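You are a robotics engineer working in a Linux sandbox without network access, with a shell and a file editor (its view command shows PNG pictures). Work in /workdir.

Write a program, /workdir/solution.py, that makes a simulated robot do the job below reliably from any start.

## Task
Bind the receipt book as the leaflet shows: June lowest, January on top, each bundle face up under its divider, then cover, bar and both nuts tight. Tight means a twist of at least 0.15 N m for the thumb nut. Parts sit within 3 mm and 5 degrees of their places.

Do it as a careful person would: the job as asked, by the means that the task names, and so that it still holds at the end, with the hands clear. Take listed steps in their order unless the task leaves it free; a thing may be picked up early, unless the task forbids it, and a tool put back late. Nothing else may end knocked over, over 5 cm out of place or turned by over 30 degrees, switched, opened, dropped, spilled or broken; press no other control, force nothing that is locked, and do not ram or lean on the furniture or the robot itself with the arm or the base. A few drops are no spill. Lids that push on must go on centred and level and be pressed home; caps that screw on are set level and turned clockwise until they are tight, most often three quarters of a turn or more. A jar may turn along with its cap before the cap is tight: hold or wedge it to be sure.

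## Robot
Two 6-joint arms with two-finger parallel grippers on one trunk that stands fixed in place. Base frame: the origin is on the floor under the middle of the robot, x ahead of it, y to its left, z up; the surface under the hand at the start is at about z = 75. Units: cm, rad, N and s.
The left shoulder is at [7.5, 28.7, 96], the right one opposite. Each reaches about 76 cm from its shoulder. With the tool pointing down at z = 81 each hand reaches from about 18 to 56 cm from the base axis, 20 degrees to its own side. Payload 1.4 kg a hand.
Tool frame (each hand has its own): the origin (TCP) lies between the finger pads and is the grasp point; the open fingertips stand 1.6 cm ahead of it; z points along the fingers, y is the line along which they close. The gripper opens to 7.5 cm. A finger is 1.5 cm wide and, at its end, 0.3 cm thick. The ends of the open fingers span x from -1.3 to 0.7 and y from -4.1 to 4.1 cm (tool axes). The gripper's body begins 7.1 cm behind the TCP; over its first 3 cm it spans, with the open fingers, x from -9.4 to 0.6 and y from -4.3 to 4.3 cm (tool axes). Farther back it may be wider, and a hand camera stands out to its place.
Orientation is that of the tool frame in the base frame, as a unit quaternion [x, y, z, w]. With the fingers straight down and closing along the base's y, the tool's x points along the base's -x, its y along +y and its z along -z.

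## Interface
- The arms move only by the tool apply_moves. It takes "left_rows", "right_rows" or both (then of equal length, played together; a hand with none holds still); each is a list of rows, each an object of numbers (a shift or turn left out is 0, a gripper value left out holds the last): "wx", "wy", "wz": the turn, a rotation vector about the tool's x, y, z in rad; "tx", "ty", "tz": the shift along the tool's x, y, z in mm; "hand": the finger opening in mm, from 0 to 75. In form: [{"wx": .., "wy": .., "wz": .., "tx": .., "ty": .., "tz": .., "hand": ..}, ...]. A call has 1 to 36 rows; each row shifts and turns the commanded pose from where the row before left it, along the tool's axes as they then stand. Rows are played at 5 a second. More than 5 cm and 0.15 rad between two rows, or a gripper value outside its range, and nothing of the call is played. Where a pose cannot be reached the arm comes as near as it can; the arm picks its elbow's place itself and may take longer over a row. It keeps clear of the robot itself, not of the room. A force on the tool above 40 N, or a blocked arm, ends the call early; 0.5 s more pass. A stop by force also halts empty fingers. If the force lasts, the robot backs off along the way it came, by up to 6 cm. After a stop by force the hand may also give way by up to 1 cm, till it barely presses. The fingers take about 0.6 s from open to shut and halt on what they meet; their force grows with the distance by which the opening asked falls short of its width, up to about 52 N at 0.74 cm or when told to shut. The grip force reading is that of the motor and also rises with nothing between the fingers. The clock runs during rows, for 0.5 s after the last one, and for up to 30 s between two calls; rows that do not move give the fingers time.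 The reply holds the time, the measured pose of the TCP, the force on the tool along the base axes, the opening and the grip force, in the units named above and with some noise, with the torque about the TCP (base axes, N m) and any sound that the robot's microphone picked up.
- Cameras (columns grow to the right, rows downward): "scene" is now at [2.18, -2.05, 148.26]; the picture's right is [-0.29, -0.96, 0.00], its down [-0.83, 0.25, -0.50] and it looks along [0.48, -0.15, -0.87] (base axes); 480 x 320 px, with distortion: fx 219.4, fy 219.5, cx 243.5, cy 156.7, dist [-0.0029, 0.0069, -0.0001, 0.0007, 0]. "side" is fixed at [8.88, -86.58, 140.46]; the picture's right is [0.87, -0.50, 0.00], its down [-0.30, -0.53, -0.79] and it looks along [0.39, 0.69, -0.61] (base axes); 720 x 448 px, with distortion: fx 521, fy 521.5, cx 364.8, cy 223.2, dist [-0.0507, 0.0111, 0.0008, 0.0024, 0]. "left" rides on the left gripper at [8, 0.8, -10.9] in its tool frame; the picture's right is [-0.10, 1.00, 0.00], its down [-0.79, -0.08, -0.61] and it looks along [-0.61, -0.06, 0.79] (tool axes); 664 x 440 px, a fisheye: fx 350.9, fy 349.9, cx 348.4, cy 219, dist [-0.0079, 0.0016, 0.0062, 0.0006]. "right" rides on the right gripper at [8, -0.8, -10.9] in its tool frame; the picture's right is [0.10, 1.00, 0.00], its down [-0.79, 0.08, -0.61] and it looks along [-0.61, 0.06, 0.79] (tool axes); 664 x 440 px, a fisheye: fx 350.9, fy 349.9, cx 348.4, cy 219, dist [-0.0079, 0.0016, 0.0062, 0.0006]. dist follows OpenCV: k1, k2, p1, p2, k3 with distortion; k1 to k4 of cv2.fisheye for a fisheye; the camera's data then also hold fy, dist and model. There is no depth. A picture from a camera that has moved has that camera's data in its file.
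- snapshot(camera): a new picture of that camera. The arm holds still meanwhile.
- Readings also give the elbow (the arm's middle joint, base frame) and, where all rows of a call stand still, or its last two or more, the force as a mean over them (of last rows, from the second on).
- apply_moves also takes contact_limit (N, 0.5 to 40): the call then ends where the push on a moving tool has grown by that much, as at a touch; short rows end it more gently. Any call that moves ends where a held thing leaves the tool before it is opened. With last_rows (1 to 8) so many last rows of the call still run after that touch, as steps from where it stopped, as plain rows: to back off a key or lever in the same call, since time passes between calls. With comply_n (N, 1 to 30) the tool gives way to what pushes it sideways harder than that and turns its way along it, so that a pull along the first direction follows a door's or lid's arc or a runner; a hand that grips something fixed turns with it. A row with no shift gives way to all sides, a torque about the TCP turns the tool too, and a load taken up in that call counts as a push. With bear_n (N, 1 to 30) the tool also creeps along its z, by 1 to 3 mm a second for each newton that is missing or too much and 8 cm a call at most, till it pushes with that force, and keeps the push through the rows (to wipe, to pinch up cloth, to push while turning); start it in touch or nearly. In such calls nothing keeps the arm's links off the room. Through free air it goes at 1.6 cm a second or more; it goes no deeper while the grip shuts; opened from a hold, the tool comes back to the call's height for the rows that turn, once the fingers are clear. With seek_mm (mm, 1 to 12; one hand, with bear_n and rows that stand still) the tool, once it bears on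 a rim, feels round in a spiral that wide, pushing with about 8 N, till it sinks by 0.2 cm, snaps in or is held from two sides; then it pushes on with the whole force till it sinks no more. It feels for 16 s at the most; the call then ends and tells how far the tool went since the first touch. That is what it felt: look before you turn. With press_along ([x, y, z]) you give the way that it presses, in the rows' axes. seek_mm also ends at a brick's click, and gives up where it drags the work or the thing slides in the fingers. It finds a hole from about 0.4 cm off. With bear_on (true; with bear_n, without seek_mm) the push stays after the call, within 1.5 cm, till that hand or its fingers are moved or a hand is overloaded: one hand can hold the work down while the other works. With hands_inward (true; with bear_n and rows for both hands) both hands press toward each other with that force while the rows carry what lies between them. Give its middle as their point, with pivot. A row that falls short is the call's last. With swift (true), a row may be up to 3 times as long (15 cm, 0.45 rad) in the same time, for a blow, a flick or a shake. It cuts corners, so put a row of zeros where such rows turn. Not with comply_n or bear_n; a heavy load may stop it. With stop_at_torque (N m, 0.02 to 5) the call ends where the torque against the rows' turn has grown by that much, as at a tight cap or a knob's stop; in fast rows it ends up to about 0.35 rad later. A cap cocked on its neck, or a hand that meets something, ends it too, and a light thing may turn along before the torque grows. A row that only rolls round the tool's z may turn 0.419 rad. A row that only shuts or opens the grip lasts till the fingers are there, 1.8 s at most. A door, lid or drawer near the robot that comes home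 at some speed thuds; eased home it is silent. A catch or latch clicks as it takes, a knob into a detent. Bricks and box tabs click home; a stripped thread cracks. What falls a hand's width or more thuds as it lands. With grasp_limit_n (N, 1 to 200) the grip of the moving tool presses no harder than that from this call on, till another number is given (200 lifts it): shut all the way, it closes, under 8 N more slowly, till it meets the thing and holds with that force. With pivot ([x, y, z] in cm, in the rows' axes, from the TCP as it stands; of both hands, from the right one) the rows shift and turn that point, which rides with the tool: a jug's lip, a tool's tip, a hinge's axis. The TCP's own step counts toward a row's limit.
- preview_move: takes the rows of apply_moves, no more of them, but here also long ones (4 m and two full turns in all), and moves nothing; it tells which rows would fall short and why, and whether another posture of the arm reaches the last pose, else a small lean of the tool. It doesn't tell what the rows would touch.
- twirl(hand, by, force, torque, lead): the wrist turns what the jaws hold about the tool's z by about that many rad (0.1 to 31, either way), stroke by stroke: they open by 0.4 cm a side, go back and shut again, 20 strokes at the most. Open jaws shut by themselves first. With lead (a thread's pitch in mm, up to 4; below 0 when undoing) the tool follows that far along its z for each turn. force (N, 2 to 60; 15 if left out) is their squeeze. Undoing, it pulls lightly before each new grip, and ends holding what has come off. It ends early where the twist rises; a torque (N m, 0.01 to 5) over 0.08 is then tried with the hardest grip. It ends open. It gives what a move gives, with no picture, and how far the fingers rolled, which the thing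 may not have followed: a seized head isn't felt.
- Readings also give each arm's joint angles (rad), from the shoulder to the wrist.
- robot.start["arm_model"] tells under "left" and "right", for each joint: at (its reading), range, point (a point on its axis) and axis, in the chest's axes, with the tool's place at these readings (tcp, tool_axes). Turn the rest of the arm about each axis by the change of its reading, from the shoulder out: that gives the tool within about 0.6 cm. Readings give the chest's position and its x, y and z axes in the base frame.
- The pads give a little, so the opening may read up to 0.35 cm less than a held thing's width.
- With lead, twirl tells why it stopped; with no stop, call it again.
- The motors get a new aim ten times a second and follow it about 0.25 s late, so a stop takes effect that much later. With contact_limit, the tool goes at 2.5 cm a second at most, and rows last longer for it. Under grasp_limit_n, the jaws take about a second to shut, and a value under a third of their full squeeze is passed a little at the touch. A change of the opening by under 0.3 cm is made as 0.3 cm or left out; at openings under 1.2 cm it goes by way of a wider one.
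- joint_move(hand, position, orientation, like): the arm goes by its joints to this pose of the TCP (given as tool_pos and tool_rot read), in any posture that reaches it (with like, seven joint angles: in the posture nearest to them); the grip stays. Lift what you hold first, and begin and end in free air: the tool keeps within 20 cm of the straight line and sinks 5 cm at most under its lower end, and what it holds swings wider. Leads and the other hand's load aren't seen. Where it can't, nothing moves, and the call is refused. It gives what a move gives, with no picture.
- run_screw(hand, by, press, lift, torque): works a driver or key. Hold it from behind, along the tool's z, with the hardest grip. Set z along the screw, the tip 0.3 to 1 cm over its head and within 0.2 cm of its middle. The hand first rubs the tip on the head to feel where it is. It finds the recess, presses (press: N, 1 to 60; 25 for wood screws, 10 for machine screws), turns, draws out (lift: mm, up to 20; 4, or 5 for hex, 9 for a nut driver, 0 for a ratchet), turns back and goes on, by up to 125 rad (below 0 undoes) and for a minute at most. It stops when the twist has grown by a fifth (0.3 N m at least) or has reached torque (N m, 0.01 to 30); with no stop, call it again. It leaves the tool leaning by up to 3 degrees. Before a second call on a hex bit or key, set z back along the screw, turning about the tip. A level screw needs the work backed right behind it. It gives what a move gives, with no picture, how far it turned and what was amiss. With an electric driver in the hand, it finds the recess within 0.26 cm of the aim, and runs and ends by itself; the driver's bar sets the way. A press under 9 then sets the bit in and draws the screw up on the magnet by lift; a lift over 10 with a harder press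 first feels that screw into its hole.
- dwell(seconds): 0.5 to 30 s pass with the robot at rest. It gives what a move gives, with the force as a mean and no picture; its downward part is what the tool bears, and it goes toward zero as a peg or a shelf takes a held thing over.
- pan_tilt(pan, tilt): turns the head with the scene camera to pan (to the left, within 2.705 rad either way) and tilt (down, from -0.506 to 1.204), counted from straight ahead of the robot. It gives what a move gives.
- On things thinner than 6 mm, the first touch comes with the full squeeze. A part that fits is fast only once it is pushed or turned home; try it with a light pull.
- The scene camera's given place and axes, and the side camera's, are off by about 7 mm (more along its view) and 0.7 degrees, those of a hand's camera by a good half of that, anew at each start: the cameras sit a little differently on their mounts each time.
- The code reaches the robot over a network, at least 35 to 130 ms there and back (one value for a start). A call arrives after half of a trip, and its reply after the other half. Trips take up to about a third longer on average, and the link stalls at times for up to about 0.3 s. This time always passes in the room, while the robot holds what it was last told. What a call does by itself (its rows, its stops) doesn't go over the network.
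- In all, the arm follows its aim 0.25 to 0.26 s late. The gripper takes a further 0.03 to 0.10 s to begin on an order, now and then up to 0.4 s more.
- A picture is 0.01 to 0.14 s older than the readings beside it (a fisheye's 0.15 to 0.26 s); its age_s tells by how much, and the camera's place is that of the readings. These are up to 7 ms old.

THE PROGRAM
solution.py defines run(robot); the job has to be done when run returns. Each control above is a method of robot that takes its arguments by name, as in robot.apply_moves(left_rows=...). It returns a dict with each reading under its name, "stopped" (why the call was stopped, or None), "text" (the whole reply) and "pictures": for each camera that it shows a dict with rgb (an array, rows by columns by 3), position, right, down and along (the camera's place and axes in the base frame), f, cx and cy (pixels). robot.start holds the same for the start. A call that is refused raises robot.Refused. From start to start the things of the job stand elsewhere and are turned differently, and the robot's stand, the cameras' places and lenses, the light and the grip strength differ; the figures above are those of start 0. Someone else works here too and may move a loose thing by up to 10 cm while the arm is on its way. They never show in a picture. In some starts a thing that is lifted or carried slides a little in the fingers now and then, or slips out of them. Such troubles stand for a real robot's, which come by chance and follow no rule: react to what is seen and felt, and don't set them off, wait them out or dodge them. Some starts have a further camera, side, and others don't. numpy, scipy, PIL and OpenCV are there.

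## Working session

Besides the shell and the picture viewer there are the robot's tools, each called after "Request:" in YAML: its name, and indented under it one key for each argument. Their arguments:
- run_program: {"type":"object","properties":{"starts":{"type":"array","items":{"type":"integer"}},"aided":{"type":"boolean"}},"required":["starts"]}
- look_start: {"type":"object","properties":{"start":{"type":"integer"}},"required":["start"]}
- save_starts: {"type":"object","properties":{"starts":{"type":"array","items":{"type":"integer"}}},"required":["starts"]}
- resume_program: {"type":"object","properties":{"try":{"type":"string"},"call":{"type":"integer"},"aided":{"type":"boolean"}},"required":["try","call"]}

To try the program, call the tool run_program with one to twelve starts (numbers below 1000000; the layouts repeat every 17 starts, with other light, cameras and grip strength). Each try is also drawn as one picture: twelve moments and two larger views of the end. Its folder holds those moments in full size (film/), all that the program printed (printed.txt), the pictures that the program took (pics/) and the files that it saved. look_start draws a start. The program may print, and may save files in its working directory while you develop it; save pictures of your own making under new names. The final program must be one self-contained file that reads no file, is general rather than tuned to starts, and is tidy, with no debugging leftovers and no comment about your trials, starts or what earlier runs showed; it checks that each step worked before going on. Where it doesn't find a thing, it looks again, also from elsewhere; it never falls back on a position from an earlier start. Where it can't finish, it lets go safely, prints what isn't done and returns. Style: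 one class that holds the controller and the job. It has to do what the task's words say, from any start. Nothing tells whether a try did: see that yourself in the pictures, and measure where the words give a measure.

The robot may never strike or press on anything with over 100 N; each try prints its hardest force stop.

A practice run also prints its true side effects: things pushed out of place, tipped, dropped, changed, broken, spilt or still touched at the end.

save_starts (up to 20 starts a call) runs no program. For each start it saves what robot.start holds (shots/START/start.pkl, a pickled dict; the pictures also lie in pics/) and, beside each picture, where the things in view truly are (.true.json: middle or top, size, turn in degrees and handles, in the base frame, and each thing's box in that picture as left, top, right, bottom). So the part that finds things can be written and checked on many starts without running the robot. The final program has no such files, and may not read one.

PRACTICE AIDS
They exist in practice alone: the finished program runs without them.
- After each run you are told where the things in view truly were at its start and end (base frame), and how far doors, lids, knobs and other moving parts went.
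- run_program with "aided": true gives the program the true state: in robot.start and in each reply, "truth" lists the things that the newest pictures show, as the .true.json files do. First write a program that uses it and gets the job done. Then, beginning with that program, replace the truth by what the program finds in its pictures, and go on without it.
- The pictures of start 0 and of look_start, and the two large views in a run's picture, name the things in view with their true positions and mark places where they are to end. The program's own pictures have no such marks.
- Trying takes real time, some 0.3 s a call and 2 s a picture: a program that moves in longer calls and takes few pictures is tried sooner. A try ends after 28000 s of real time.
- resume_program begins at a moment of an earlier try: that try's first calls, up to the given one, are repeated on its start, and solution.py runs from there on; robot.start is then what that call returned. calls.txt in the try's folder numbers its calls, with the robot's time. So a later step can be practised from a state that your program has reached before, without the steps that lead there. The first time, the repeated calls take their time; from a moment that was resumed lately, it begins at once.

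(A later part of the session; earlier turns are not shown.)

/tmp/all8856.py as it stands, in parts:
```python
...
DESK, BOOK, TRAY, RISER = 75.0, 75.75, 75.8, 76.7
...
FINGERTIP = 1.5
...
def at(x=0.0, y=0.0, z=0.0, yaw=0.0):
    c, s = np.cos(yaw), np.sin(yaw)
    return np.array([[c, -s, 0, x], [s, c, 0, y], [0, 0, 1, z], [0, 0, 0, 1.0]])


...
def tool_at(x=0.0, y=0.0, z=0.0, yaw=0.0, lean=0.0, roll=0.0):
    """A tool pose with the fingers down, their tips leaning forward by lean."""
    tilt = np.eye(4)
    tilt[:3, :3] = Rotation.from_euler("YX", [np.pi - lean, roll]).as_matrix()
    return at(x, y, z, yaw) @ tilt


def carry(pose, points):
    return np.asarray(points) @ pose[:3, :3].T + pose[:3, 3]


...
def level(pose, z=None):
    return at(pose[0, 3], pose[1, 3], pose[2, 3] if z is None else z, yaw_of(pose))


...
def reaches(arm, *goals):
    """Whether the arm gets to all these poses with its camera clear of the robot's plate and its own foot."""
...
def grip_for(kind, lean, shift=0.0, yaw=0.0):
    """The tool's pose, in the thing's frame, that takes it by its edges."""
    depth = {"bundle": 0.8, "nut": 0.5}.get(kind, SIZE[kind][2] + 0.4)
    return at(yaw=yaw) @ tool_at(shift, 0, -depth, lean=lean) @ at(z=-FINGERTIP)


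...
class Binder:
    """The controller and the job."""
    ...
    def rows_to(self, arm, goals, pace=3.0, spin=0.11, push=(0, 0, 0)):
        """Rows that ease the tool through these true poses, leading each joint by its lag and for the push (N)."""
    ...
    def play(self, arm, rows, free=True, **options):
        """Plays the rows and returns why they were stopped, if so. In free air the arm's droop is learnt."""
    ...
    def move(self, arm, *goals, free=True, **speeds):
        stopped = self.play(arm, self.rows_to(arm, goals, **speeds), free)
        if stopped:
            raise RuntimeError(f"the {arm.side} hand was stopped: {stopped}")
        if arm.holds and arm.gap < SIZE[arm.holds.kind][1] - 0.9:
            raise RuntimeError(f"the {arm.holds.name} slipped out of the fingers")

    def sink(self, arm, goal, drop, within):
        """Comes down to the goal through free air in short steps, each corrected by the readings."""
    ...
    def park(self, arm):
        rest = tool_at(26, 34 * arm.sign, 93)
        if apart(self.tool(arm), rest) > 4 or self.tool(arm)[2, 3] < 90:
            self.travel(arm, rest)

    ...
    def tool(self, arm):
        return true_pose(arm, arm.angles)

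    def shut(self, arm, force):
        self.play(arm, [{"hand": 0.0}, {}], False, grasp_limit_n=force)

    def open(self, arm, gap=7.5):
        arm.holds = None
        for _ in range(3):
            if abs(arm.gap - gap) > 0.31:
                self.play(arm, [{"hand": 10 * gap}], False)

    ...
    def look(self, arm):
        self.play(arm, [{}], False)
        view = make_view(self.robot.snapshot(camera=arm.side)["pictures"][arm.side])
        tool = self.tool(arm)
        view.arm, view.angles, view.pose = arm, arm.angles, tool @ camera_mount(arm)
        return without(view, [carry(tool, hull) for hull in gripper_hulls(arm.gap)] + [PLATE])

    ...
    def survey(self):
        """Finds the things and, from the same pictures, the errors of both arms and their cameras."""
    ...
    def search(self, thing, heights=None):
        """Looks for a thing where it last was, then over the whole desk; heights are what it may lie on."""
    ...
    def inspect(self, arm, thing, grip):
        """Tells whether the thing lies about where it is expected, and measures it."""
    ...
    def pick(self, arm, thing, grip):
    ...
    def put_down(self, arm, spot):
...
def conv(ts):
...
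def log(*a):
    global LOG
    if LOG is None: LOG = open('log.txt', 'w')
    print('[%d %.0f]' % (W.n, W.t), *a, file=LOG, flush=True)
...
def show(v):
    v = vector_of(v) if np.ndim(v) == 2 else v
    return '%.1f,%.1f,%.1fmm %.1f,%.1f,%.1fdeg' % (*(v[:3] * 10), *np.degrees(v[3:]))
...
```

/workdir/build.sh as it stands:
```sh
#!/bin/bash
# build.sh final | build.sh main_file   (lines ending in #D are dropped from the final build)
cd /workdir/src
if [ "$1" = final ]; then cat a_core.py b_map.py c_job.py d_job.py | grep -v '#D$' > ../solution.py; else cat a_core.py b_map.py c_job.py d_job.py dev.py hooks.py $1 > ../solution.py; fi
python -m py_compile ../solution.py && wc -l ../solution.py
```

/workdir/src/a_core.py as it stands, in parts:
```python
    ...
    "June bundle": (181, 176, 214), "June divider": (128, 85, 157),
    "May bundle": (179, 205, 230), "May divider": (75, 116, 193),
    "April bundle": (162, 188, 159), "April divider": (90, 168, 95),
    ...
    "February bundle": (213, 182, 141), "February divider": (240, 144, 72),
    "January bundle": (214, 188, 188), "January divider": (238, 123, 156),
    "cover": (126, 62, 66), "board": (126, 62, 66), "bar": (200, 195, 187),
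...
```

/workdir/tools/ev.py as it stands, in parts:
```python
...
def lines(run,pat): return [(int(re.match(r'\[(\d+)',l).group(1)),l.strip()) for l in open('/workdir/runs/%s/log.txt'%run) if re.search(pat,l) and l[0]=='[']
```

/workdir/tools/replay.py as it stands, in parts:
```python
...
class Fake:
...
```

View /workdir/v/b.png

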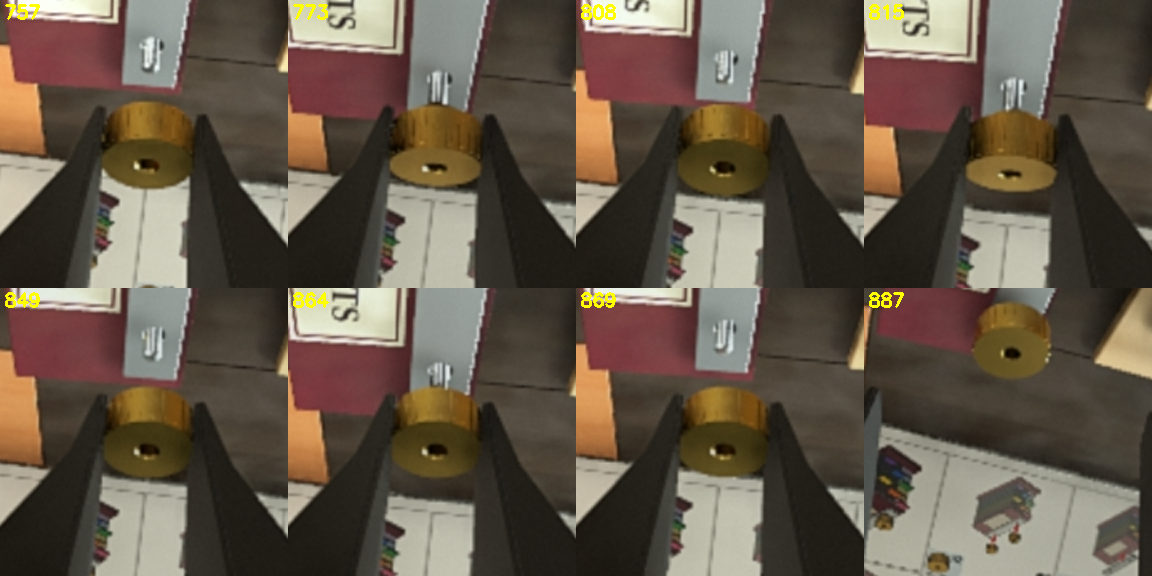

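```bash
cd /workdir/tools && cat > drops.py <<'E'
from ev import *
for r in sorted(glob.glob('/workdir/runs/%s_*'%sys.argv[1])):
    run=os.path.basename(r); B=conv(Fake(r).start['truth'])['board']; cur=None
    for n,l in lines(run,r'DROP|TROUBLE|threaded|FAILED|felt|tip q|END|== |force')+[(0,'END')]:
        if cur and re.search('DROP|threaded|FAILED|tip q|END',l): print(cur,'FAIL '+l.split('FAILED')[1][-22:] if 'FAILED' in l else ''); cur=None
        if 'DROP' in l:
            q=eval(l.split('true ')[1]); nm=l.split()[3:5]
            cur='%s:%d %s %s '%(run[9:],n,nm[0][:3]+nm[1][:1],'(%.0f %.1f %.1f) y%.0f t%.0f'%(*carry(inv(B),q[0][0])[:2],q[0][0][2],q[0][1]+90,q[0][2]) if q else '?')
        elif cur and 'TROUBLE' in l and 'injected' not in l: cur+='M' if 'missed' in l else 'L' if 'left the tool' in l or 'slipped' in l else 'S' if 'stopped' in l else 'B' if 'met some' in l else 'T'
        elif cur and 'felt' in l: cur+='f'
        elif cur and '== ' in l: cur+='D' if 'slide' in l else 'F' if 'flip' in l else 'r' if 'relay' in l else 'u' if '== right' in l else '.'
E
python drops.py 020
```

```text
0:74 Junb (-3 6.1 76.2) y-1 t0 rMrfSrfSrfSrf.f 
0:577 Jund (2 -16.1 76.9) y1 t20 .L. 
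0:1019 Janb (0 21.0 77.1) y-2 t0 r.. 
0:1107 Jand (-12 -20.7 76.8) y0 t0 . 
0:1164 cov5 (3 -30.9 76.9) y0 t0 . 
0:1221 bar4 (-10 -32.4 76.0) y0 t0 .M.M.M. 
1:187 Mayd (-11 -11.3 76.8) y0 t0 . 
1:282 Aprd (3 -24.8 76.4) y0 t11 .M.fM.M.fM.M.f 
1:624 Marb (3 19.0 78.0) y-1 t0 rf.. 
1:988 Jand (-8 -11.2 75.5) y-4 t8 .M.fM.M.fM.M.fM FAIL ld not be put in place
11:142 Mayb (4 12.8 77.1) y0 t0 . 
11:196 Mayd (-6 -6.4 75.5) y0 t8 rSrSrSrSrSrS FAIL ld not be put in place
11:284 Aprb (-4 7.1 76.0) y9 t8 rSr. 
11:416 Marb (4 23.2 78.0) y0 t0 rf. 
11:539 Febb (-9 9.4 76.5) y2 t21 . 
11:655 Jand (-11 -18.7 76.6) y1 t13 .L. 
11:731 cov3 (4 -35.2 76.6) y1 t12 . 
13:456 Febb (-10 8.9 76.4) y1 t20 .S.Mrf.f 
13:702 Jand (-6 -9.0 76.0) y0 t19 .M.f 
13:859 cov8 (3 -21.9 76.9) y-2 t0 . 
13:975 farn (11 37.3 76.6) y218 t0 . 
16:73 Junb (-10 16.0 77.6) y2 t28 .M FAIL e bundle was not found
16:457 Mard (-4 -7.4 76.2) y1 t21 .M.fM. 
16:809 Janb (1 8.5 76.5) y-8 t18  FAIL y bundle was not found
2:189 Mayd (-7 -7.0 75.6) y0 t9 r. 
2:355 Aprd (3 -28.8 76.8) y0 t0 . 
2:450 Mard (-12 -26.9 76.9) y1 t2 . 
2:636 Jand (-8 -12.9 76.8) y0 t0 . 
2:698 cov1 (1 -6.0 75.6) y0 t8 rSrSrSrSrSrS FAIL ld not be put in place
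3:114 Jund (3 -18.3 76.9) y-1 t2 . 
3:417 Mard (-12 -28.3 76.8) y0 t0 .L. 
3:499 Febb (-11 9.5 76.5) y0 t22 .Mrf.f 
3:686 Janb (-8 12.2 77.1) y-1 t0 . 
3:791 cov8 (2 -19.7 76.9) y0 t0 . 
39:247 Aprd (3 -28.6 76.8) y0 t0 . 
39:315 Marb (4 23.4 78.0) y0 t0 r. 
39:418 Mard (-11 -24.6 76.9) y0 t21 .MrfMrf. 
39:750 Jand (-10 -13.8 76.8) y-1 t0 . 
39:823 cov2 (4 -36.9 76.9) y0 t0 .L. 
39:947 farn (-13 18.2 77.1) y188 t154 uu. 
43:73 Junb (-12 19.8 77.1) y-1 t0 . 
43:543 cov7 (2 -23.7 76.7) y-1 t14 . 
43:612 bar1 (-2 -6.6 75.2) y179 t180 .S.S.S.S.S.S FAIL ld not be put in place
46:147 Mayb (-1 16.6 78.0) y4 t0 r. 
46:228 Mayd (-11 -11.3 76.8) y0 t0 . 
46:348 Aprd (1 -12.8 77.0) y0 t0 rf. 
46:565 Febd (3 -12.7 76.8) y-1 t0 . 
46:618 Janb (2 20.9 77.1) y11 t0 r. 
46:738 cov1 (1 -11.4 76.9) y0 t0 . 
58:157 Mayb (3 6.3 75.9) y0 t9 .S.Mrf.fM.S FAIL y bundle was not found
8:109 Jund (3 -18.7 76.6) y0 t14 .M.f 
```

```bash
cd /workdir && grep -h -B1 "TROUBLE the fingers missed" runs/020_*/log.txt | grep shut | awk '{printf "%s/%s ",$4,$5}'; echo; cat > src/m_flat.py <<'E'
def main(W):
    s = Binder(W); s.survey(); t = s.things['May divider']; arm = s.arms[1]; book = s.things['board'].pose
    spot = level(book @ at(-16, -1), DESK + .2)
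    def raw():
        s.look(arm); return [(q['centre'], q['yaw'], q['tilt']) for q in W.rec[-1][2].get('truth', []) if 'blue divider' in q['name']]
    g = grip_for('divider', .1); s.inspect(arm, t, g); s.pick(arm, t, g); s.put_down(arm, spot)
    for lean, press, force, roll in ((0, 4, 7, 0), (.2, 4, 7, 0), (0, 12, 7, 0), (.2, 12, 14, 0), (.35, 12, 14, 0), (0, 12, 14, .035), (0, 12, 14, -.035), (0, 4, 7, .02), (0, 4, 7, -.02), (-.15, 8, 10, 0)):
        g = grip_for('divider', lean)
        if not s.inspect(arm, t, g): s.search(t); s.inspect(arm, t, g)
        goal = level(t.pose, DESK) @ tool_at(lean=lean, roll=roll) @ at(z=-FINGERTIP)
        if not reaches(arm, goal): log('no reach'); continue
        s.sink(arm, at(z=.8) @ goal, 1.2, .2); s.move(arm, goal, pace=.4, free=False); s.move(arm, goal, free=False, push=(0, 0, -press))
        a = show(inv(goal) @ s.tool(arm)); f = arm.force
        s.shut(arm, force); gap = arm.gap
        s.play(arm, s.rows_to(arm, [at(z=2) @ goal], .5), False)
        log('TRY', lean, press, force, roll, '|', a, f, 'gap', gap, arm.gap, raw())
        s.play(arm, s.rows_to(arm, [at(z=.3) @ goal], .5), False); s.open(arm); s.move(arm, at(z=4) @ goal)
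    for lean, press, dx, dy in ((0.1, 3, 0, 3), (0.1, 6, 0, -3), (.3, 6, -3, 0), (.3, 10, 3, 0)):
        g = grip_for('divider', lean); s.inspect(arm, t, g); r0 = raw()
        goal = level(t.pose) @ tool_at(lean=lean) @ at(z=-FINGERTIP)
        s.open(arm, 0); s.sink(arm, at(z=.8) @ goal, 1.2, .2); s.move(arm, goal, pace=.4, free=False); s.move(arm, goal, free=False, push=(0, 0, -press)); f = arm.force
        s.move(arm, at(dx, dy) @ goal, pace=.5, free=False, push=(0, 0, -press)); a = (s.tool(arm) - goal)[:3, 3]; f2 = arm.force
        s.move(arm, at(dx, dy, 5) @ goal, pace=1, free=False); s.open(arm)
        log('DRAG', lean, press, dx, dy, f, f2, a, r0, raw()); s.search(t)
    t = s.things['January divider']; g = grip_for('divider', .1); s.inspect(arm, t, g); s.pick(arm, t, g); s.shut(arm, 200); s.play(arm, [{}] * 10, False); log('HARD', arm.gap); s.put_down(arm, t.origin)
    s.park(arm)
E
./build.sh m_flat.py
```

```text
0.0/40.1 0.0/16.5 0.0/38.3 0.0/38.5 0.0/43.1 0.0/43.9 0.0/0.6 0.08/0.0 0.0/41.5 0.0/35.0 0.21/4.9 0.0/28.3 1.04/4.8 0.0/11.4 1.27/4.2 0.0/9.4 0.0/25.9 0.0/0.0 0.0/33.6 0.0/38.8 2.11/11.3 0.0/23.6 0.0/40.1 2.07/8.1 0.0/26.6 0.0/0.0 0.0/43.5 0.0/2.9 0.0/2.0 
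1576 ../solution.py
```

Request:
run_program:
  starts: [3,5,17]
  aided: true

```text
start 3: the program ran to its end; ended at 427 s after 329 calls; force stops 0; side effects: none; picture: runs/023_start3/film.png
truly, at the start (base frame, cm): posted back board middle [45.5, -7.0, 79.7], turned -90.0 degrees; purple receipt bundle middle [33.8, 14.3, 77.1], turned -90.0 degrees; purple divider middle [49.6, -28.3, 76.8], turned -90.0 degrees; blue receipt bundle middle [50.2, 5.9, 77.1], turned -90.0 degrees; blue divider middle [33.2, -19.9, 76.8], turned -90.0 degrees; green receipt bundle middle [33.8, 22.7, 77.1], turned -90.0 degrees; green divider middle [49.6, -36.7, 76.8], turned -90.0 degrees; yellow receipt bundle middle [50.2, 22.7, 77.1], turned -90.0 degrees; yellow divider middle [33.2, -36.7, 76.8], turned -90.0 degrees; orange receipt bundle middle [33.8, 5.9, 77.1], turned -90.0 degrees; orange divider middle [49.6, -19.9, 76.8], turned -90.0 degrees; pink receipt bundle middle [50.2, 14.3, 77.1], turned -90.0 degrees; pink divider middle [33.2, -28.3, 76.8], turned -90.0 degrees; book cover middle [50.2, -45.1, 76.9], turned -90.0 degrees; press bar middle [33.8, -45.1, 76.9], turned -90.0 degrees; thumb nut middle [37.0, 31.1, 76.6], turned -90.0 degrees
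truly, at the end (base frame, cm): posted back board middle [45.5, -7.0, 79.7], turned -90.0 degrees; purple receipt bundle middle [33.8, 14.3, 77.1], turned -90.0 degrees; purple divider middle [49.6, -28.3, 76.8], turned -90.0 degrees; blue receipt bundle middle [50.2, 5.9, 77.1], turned -90.0 degrees; blue divider middle [28.2, -9.7, 75.1], turned -90.0 degrees; green receipt bundle middle [33.8, 22.7, 77.1], turned -90.0 degrees; green divider middle [49.6, -36.7, 76.8], turned -90.0 degrees; yellow receipt bundle middle [50.2, 22.7, 77.1], turned -90.0 degrees; yellow divider middle [33.2, -36.7, 76.8], turned -90.0 degrees; orange receipt bundle middle [33.8, 5.9, 77.1], turned -90.0 degrees; orange divider middle [49.6, -19.9, 76.8], turned -90.0 degrees; pink receipt bundle middle [50.2, 14.3, 77.1], turned -90.0 degrees; pink divider middle [33.0, -28.3, 76.8], turned -90.0 degrees; book cover middle [50.2, -45.1, 76.9], turned -90.0 degrees; press bar middle [33.8, -45.1, 76.9], turned -90.0 degrees; thumb nut middle [37.0, 31.1, 76.6], turned -90.0 degrees

start 5: the program ran to its end; ended at 404 s after 303 calls; force stops 0; side effects: none; picture: runs/023_start5/film.png
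truly, at the start (base frame, cm): posted back board middle [45.5, -17.0, 79.7], turned -90.0 degrees; purple receipt bundle middle [33.4, 4.1, 77.1], turned -90.0 degrees; purple divider middle [49.6, -38.3, 76.8], turned -90.0 degrees; blue receipt bundle middle [49.8, -4.4, 77.1], turned -90.0 degrees; blue divider middle [33.2, -29.9, 76.8], turned -90.0 degrees; green receipt bundle middle [33.4, 12.5, 77.1], turned -90.0 degrees; green divider middle [49.6, -46.7, 76.8], turned -90.0 degrees; yellow receipt bundle middle [49.8, 12.4, 77.1], turned -90.0 degrees; yellow divider middle [33.2, -46.7, 76.8], turned -90.0 degrees; orange receipt bundle middle [33.4, -4.3, 77.1], turned -90.0 degrees; orange divider middle [49.6, -29.9, 76.8], turned -90.0 degrees; pink receipt bundle middle [49.8, 4.0, 77.1], turned -90.0 degrees; pink divider middle [33.2, -38.3, 76.8], turned -90.0 degrees; book cover middle [50.2, -55.1, 76.9], turned -90.0 degrees; press bar middle [33.8, -55.1, 76.9], turned -90.0 degrees; thumb nut middle [36.6, 20.8, 76.6], turned -90.0 degrees
truly, at the end (base frame, cm): posted back board middle [45.5, -17.0, 79.7], turned -90.0 degrees; purple receipt bundle middle [33.4, 4.1, 77.1], turned -90.0 degrees; purple divider middle [49.6, -38.3, 76.8], turned -90.0 degrees; blue receipt bundle middle [49.8, -4.4, 77.1], turned -90.0 degrees; blue divider middle [29.4, -18.2, 75.1], turned -90.0 degrees; green receipt bundle middle [33.4, 12.5, 77.1], turned -90.0 degrees; green divider middle [49.6, -46.7, 76.8], turned -90.0 degrees; yellow receipt bundle middle [49.8, 12.4, 77.1], turned -90.0 degrees; yellow divider middle [33.2, -46.7, 76.8], turned -90.0 degrees; orange receipt bundle middle [33.4, -4.3, 77.1], turned -90.0 degrees;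 orange divider middle [49.6, -29.9, 76.8], turned -90.0 degrees; pink receipt bundle middle [49.8, 4.0, 77.1], turned -90.0 degrees; pink divider middle [33.1, -38.3, 76.8], turned -90.0 degrees; book cover middle [50.2, -55.1, 76.9], turned -90.0 degrees; press bar middle [33.8, -55.1, 76.9], turned -90.0 degrees; thumb nut middle [36.6, 20.8, 76.6], turned -90.0 degrees

start 17: the program ran to its end; ended at 464 s after 350 calls; force stops 0; side effects: none; picture: runs/023_start17/film.png
truly, at the start (base frame, cm): posted back board middle [50.5, -12.0, 79.7], turned -90.0 degrees; purple receipt bundle middle [39.2, 9.9, 77.1], turned -93.0 degrees; purple divider middle [54.6, -33.3, 76.8], turned -90.0 degrees; blue receipt bundle middle [55.1, 0.7, 77.1], turned -93.0 degrees; blue divider middle [38.2, -24.9, 76.8], turned -90.0 degrees; green receipt bundle middle [39.6, 18.3, 77.1], turned -93.0 degrees; green divider middle [54.6, -41.7, 76.8], turned -90.0 degrees; yellow receipt bundle middle [56.0, 17.4, 77.1], turned -93.0 degrees; yellow divider middle [38.2, -41.7, 76.8], turned -90.0 degrees; orange receipt bundle middle [38.8, 1.5, 77.1], turned -93.0 degrees; orange divider middle [54.6, -24.9, 76.8], turned -90.0 degrees; pink receipt bundle middle [55.5, 9.1, 77.1], turned -93.0 degrees; pink divider middle [38.2, -33.3, 76.8], turned -90.0 degrees; book cover middle [55.2, -50.1, 76.9], turned -90.0 degrees; press bar middle [38.8, -50.1, 76.9], turned -90.0 degrees; thumb nut middle [43.2, 26.5, 76.6], turned -93.0 degrees
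truly, at the end (base frame, cm): posted back board middle [50.5, -12.0, 79.7], turned -90.0 degrees; purple receipt bundle middle [39.2, 9.9, 77.1], turned -93.0 degrees; purple divider middle [54.6, -33.3, 76.8], turned -90.0 degrees; blue receipt bundle middle [55.1, 0.7, 77.1], turned -93.0 degrees; blue divider middle [33.5, -13.0, 75.1], turned -90.0 degrees; green receipt bundle middle [39.6, 18.3, 77.1], turned -93.0 degrees; green divider middle [54.6, -41.7, 76.8], turned -90.0 degrees; yellow receipt bundle middle [56.0, 17.4, 77.1], turned -93.0 degrees; yellow divider middle [38.2, -41.7, 76.8], turned -90.0 degrees; orange receipt bundle middle [38.8, 1.5, 77.1], turned -93.0 degrees; orange divider middle [54.6, -24.9, 76.8], turned -90.0 degrees; pink receipt bundle middle [55.5, 9.1, 77.1], turned -93.0 degrees; pink divider middle [38.2, -33.4, 76.8], turned -90.0 degrees; book cover middle [55.2, -50.1, 76.9], turned -90.0 degrees; press bar middle [38.8, -50.1, 76.9], turned -90.0 degrees; thumb nut middle [43.2, 26.5, 76.6], turned -93.0 degrees
```

```bash
cd /workdir && cp bak/final_021.py solution.py; for r in runs/022_*; do echo $r; grep -h "TRY\|DRAG\|HARD\|Error\|no reach\|  !" $r/log.txt | cut -d']' -f2- | tr -s ' ' | cut -c1-190; done
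```

```text
runs/022_*grep: runs/022_*/log.txt: No such file or directory
```

```bash
cd /workdir; for r in runs/023_*; do echo $r; grep -h "TRY\|DRAG\|HARD\|Error\|no reach\|  !" $r/log.txt | cut -d']' -f2- | tr -s ' ' | cut -c1-190; done
```

```text
runs/023_start17
 TRY 0 4 7 0 | -1.5,-0.2,-0.7mm 0.1,-0.3,0.3deg [-0.8 0.8 4.9] gap 5.76 5.76 [([34.4, -13.1, 76.7], -90.0, 0)]
 TRY 0.2 4 7 0 | 0.5,-0.5,-2.4mm 0.2,0.4,0.1deg [-0.3 -0.4 5.6] gap 5.78 5.76 [([34.2, -13.1, 76.6], -90.0, 0)]
 TRY 0 12 7 0 | -1.2,-0.5,-0.7mm 0.2,-0.2,-0.1deg [-0.4 -0.6 12.6] gap 7.24 5.28 [([34.3, -13.1, 75.1], -90.0, 0)]
 TRY 0.2 12 14 0 | -1.0,-0.6,-2.2mm 0.2,-0.3,0.2deg [-0.2 1.5 13.3] gap 5.72 5.72 [([34.2, -13.9, 76.7], -91.0, 0)]
 TRY 0.35 12 14 0 | -2.1,0.4,-2.6mm 0.2,-0.4,-0.4deg [-0.8 2.2 14.8] gap 5.74 5.72 [([34.1, -13.9, 76.5], -91.0, 0)]
 TRY 0 12 14 0.035 | 0.5,-1.3,-1.6mm -0.2,0.1,-0.4deg [ 0.4 -2.8 12.7] gap 5.72 5.72 [([34.0, -13.7, 76.6], -89.0, 1)]
 TRY 0 12 14 -0.035 | -0.1,-1.0,-1.5mm 0.7,-0.2,0.0deg [-2.2 0.4 11. ] gap 5.72 5.72 [([34.1, -13.8, 76.8], -90.0, 2)]
 TRY 0 4 7 0.02 | -0.4,-0.2,-1.2mm -0.0,-0.2,-0.2deg [-0.8 -1.4 6.7] gap 5.76 5.76 [([34.0, -13.5, 76.7], -90.0, 1)]
 TRY 0 4 7 -0.02 | -0.1,0.3,-1.3mm 0.5,-0.2,-0.3deg [0.6 0.5 6.1] gap 5.76 5.76 [([34.0, -13.5, 76.7], -90.0, 1)]
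 TRY -0.15 8 10 0 | -1.8,0.3,-1.9mm 0.2,-0.7,0.1deg [-0.6 0.4 8.7] gap 5.72 5.72 [([34.0, -13.4, 76.5], -90.0, 0)]
 DRAG 0.1 3 0 3 [0.1 0.2 6.1] [-0.8 -1.2 2.6] [-0.13 2.04 0.15] [([34.1, -13.4, 75.1], -90.0, 0)] [([33.9, -11.7, 75.1], -89.0, 0)]
 DRAG 0.1 6 0 -3 [-1.5 -0.7 8. ] [-0.1 2.8 2.7] [ 0.46 -1.69 0.13] [([33.9, -11.7, 75.1], -89.0, 0)] [([34.3, -13.1, 75.1], -90.0, 0)]
 DRAG 0.3 6 -3 0 [-0.7 -1.4 10.2] [2. 0.3 6.2] [-1.24 0.21 0.32] [([34.3, -13.1, 75.1], -90.0, 0)] [([33.2, -13.0, 75.1], -90.0, 0)]
 DRAG 0.3 10 3 0 [ 0.1 -0.7 12.2] [-5.4 0.8 15.4] [ 0.27 -0.07 0.19] [([33.2, -13.0, 75.1], -90.0, 0)] [([33.5, -13.0, 75.1], -90.0, 0)]
 HARD 5.72
runs/023_start3
 TRY 0 4 7 0 | -0.5,-0.5,-0.2mm -0.1,0.0,-0.3deg [0.4 1.2 7.3] gap 5.74 5.74 [([29.2, -8.4, 76.7], -90.0, 0)]
 TRY 0.2 4 7 0 | -0.8,0.4,-1.8mm -0.2,0.0,-0.0deg [-0.2 0.8 5.6] gap 5.74 5.74 [([29.2, -8.4, 76.7], -90.0, 0)]
 TRY 0 12 7 0 | -0.6,-1.9,0.4mm 0.2,-0.0,-0.5deg [ 0.5 0.3 14.7] gap 6.93 4.93 [([29.2, -8.4, 75.1], -90.0, 0)]
 ! apply_moves None [('right hand out of reach, approached as far as the arm can', "row 1 (row 1: the arm would meet the robot's body; short by 0.4 cm and 0.017 rad)")]
 TRY 0.2 12 14 0 | -0.0,-0.1,-1.8mm -0.0,-0.2,-0.3deg [-0.3 0.2 10.6] gap 5.74 5.74 [([28.3, -9.5, 75.2], -90.0, 2)]
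 no reach
 TRY 0 12 14 0.035 | -0.6,0.2,-0.6mm -0.7,-0.1,-0.5deg [-0.9 -2.6 14.8] gap 5.74 5.74 [([28.2, -9.5, 76.9], -89.0, 1)]
 TRY 0 12 14 -0.035 | -1.8,0.5,-1.0mm 0.4,-0.6,-0.1deg [ 0.7 1.9 11.5] gap 5.74 5.74 [([28.2, -9.3, 76.7], -90.0, 2)]
 TRY 0 4 7 0.02 | -0.9,-0.3,-0.8mm -0.3,-0.0,-0.1deg [ 0.5 -0.8 5.4] gap 5.77 5.77 [([28.0, -9.2, 76.7], -90.0, 1)]
 TRY 0 4 7 -0.02 | -0.3,-0.4,-0.9mm 0.2,-0.2,0.1deg [-0.7 1.8 6.6] gap 5.77 5.77 [([28.2, -9.4, 76.6], -90.0, 1)]
 TRY -0.15 8 10 0 | -1.0,0.1,-0.6mm 0.1,-0.4,-0.2deg [-1.6 -1.7 8.5] gap 5.74 5.74 [([28.2, -9.3, 76.6], -90.0, 0)]
 DRAG 0.1 3 0 3 [1.2 0.4 4.1] [-0.8 -1.4 6.1] [-0.2 1.56 0.09] [([28.2, -9.4, 75.1], -90.0, 0)] [([28.0, -8.1, 75.1], -90.0, 0)]
 DRAG 0.1 6 0 -3 [-1. 0.3 6. ] [-0.2 3.3 4.2] [ 0.25 -1.82 0.09] [([28.0, -8.1, 75.1], -90.0, 0)] [([28.2, -9.7, 75.1], -90.0, 0)]
 ! apply_moves None [('right hand out of reach, approached as far as the arm can', "row 2 (row 2: the arm would meet the robot's body; short by 0.3 cm and 0.0 rad)")]
 ! apply_moves None [('right hand out of reach, approached as far as the arm can', "row 1 (row 1: the arm would meet the robot's body; short by 2.0 cm and 0.035 rad)")]
 ! apply_moves None [('right hand out of reach, approached as far as the arm can', "row 1 (row 1: the arm would meet the robot's body; short by 1.5 cm and 0.035 rad)")]
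 DRAG 0.3 6 -3 0 [-0.5 -0.3 -0.3] [ 0.4 -0.6 0.3] [-0.01 -0.12 1.25] [([28.2, -9.7, 75.1], -90.0, 0)] [([28.2, -9.7, 75.1], -90.0, 0)]
 ! apply_moves None [('right hand out of reach, approached as far as the arm can', "row 1 (row 1: the arm would meet the robot's body; short by 0.3 cm and 0.0 rad)")]
 ! apply_moves None [('right hand out of reach, approached as far as the arm can', "row 2 (row 2: the arm would meet the robot's body; short by 0.3 cm and 0.0 rad)")]
 ! apply_moves None [('right hand out of reach, approached as far as the arm can', "row 1 (row 1: the arm would meet the robot's body; short by 3.1 cm and 0.07 rad)")]
 ! apply_moves None [('right hand out of reach, approached as far as the arm can', "row 1 (row 1: the arm would meet the robot's body; short by 2.1 cm and 0.07 rad)")]
 DRAG 0.3 10 3 0 [-0.5 0.2 0.4] [ 0.8 -0.3 0.1] [-0.12 0.11 1.32] [([28.2, -9.7, 75.1], -90.0, 0)] [([28.2, -9.7, 75.1], -90.0, 0)]
 HARD 5.71
runs/023_start5
 TRY 0 4 7 0 | 0.1,-1.1,-0.8mm 0.2,0.0,0.1deg [ 1. -0.3 8.2] gap 5.75 5.75 [([29.3, -18.3, 76.7], -90.0, 0)]
 no reach
 TRY 0 12 7 0 | -0.1,0.2,0.2mm 0.4,-0.1,-0.1deg [ 0.1 -0.6 12.6] gap 6.15 5.77 [([29.4, -18.3, 76.7], -90.0, 0)]
 no reach
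 no reach
 TRY 0 12 14 0.035 | -0.8,0.2,-1.0mm 0.1,-0.2,-0.0deg [ 0.5 -0.9 11.3] gap 5.73 5.73 [([29.3, -18.1, 76.8], -89.0, 1)]
 TRY 0 12 14 -0.035 | 0.7,-1.3,-0.8mm 1.1,0.2,0.0deg [ 1.2 1.5 13.5] gap 5.74 5.74 [([29.4, -18.1, 76.8], -89.0, 2)]
 TRY 0 4 7 0.02 | 1.3,-0.1,-1.1mm 0.0,0.0,-0.1deg [-0.5 -0.4 5. ] gap 5.75 5.75 [([29.8, -17.9, 76.8], -90.0, 0)]
 TRY 0 4 7 -0.02 | -1.5,-0.4,-1.4mm 0.3,-0.2,0.2deg [0.9 1.2 7.2] gap 5.75 5.75 [([29.5, -18.2, 76.9], -90.0, 0)]
 TRY -0.15 8 10 0 | -1.2,-0.1,-1.1mm 0.2,-0.4,0.4deg [-0.3 1.4 7.4] gap 5.73 5.73 [([29.5, -18.3, 76.7], -90.0, 0)]
 DRAG 0.1 3 0 3 [ 0.5 -0.2 3.8] [ 0.7 -1.5 2.6] [-0.27 2.05 0.13] [([29.5, -18.3, 75.1], -90.0, 0)] [([29.3, -16.7, 75.1], -89.0, 0)]
 DRAG 0.1 6 0 -3 [0.9 0. 7.5] [0.8 2.2 4.8] [ 0.08 -1.87 0.13] [([29.3, -16.7, 75.1], -89.0, 0)] [([29.4, -18.2, 75.1], -90.0, 0)]
 ! apply_moves None [('right hand out of reach, approached as far as the arm can', "row 1 (row 1: the arm would meet the robot's body; short by 0.3 cm and 0.0 rad)")]
 ! apply_moves None [('right hand out of reach, approached as far as the arm can', "row 1 (row 1: the arm would meet the robot's body; short by 0.3 cm and 0.0 rad)")]
 ! apply_moves None [('right hand out of reach, approached as far as the arm can', "row 2 (row 2: the arm would meet the robot's body; short by 0.4 cm and 0.0 rad)")]
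 ! apply_moves None [('right hand out of reach, approached as far as the arm can', "row 1 (row 1: the arm would meet the robot's body; short by 2.1 cm and 0.052 rad)")]
 ! apply_moves None [('right hand out of reach, approached as far as the arm can', "row 1 (row 1: the arm would meet the robot's body; short by 1.8 cm and 0.052 rad)")]
 DRAG 0.3 6 -3 0 [0. 0. 0.3] [ 0.2 -0.5 0.4] [-0.08 0.06 1.58] [([29.4, -18.2, 75.1], -90.0, 0)] [([29.4, -18.2, 75.1], -90.0, 0)]
 ! apply_moves None [('right hand out of reach, approached as far as the arm can', "row 1 (row 1: the arm would meet the robot's body; short by 0.3 cm and 0.0 rad)")]
 ! apply_moves None [('right hand out of reach, approached as far as the arm can', "row 2 (row 2: the arm would meet the robot's body; short by 0.4 cm and 0.0 rad)")]
 ! apply_moves None [('right hand out of reach, approached as far as the arm can', "row 1 (row 1: the arm would meet the robot's body; short by 3.4 cm and 0.087 rad)")]
 ! apply_moves None [('right hand out of reach, approached as far as the arm can', "row 1 (row 1: the arm would meet the robot's body; short by 2.6 cm and 0.087 rad)")]
 DRAG 0.3 10 3 0 [1. 0.4 1.4] [ 0.1 -0.1 0.4] [-0.2 -0.01 1.6 ] [([29.4, -18.2, 75.1], -90.0, 0)] [([29.4, -18.2, 75.1], -90.0, 0)]
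 HARD 5.7
```

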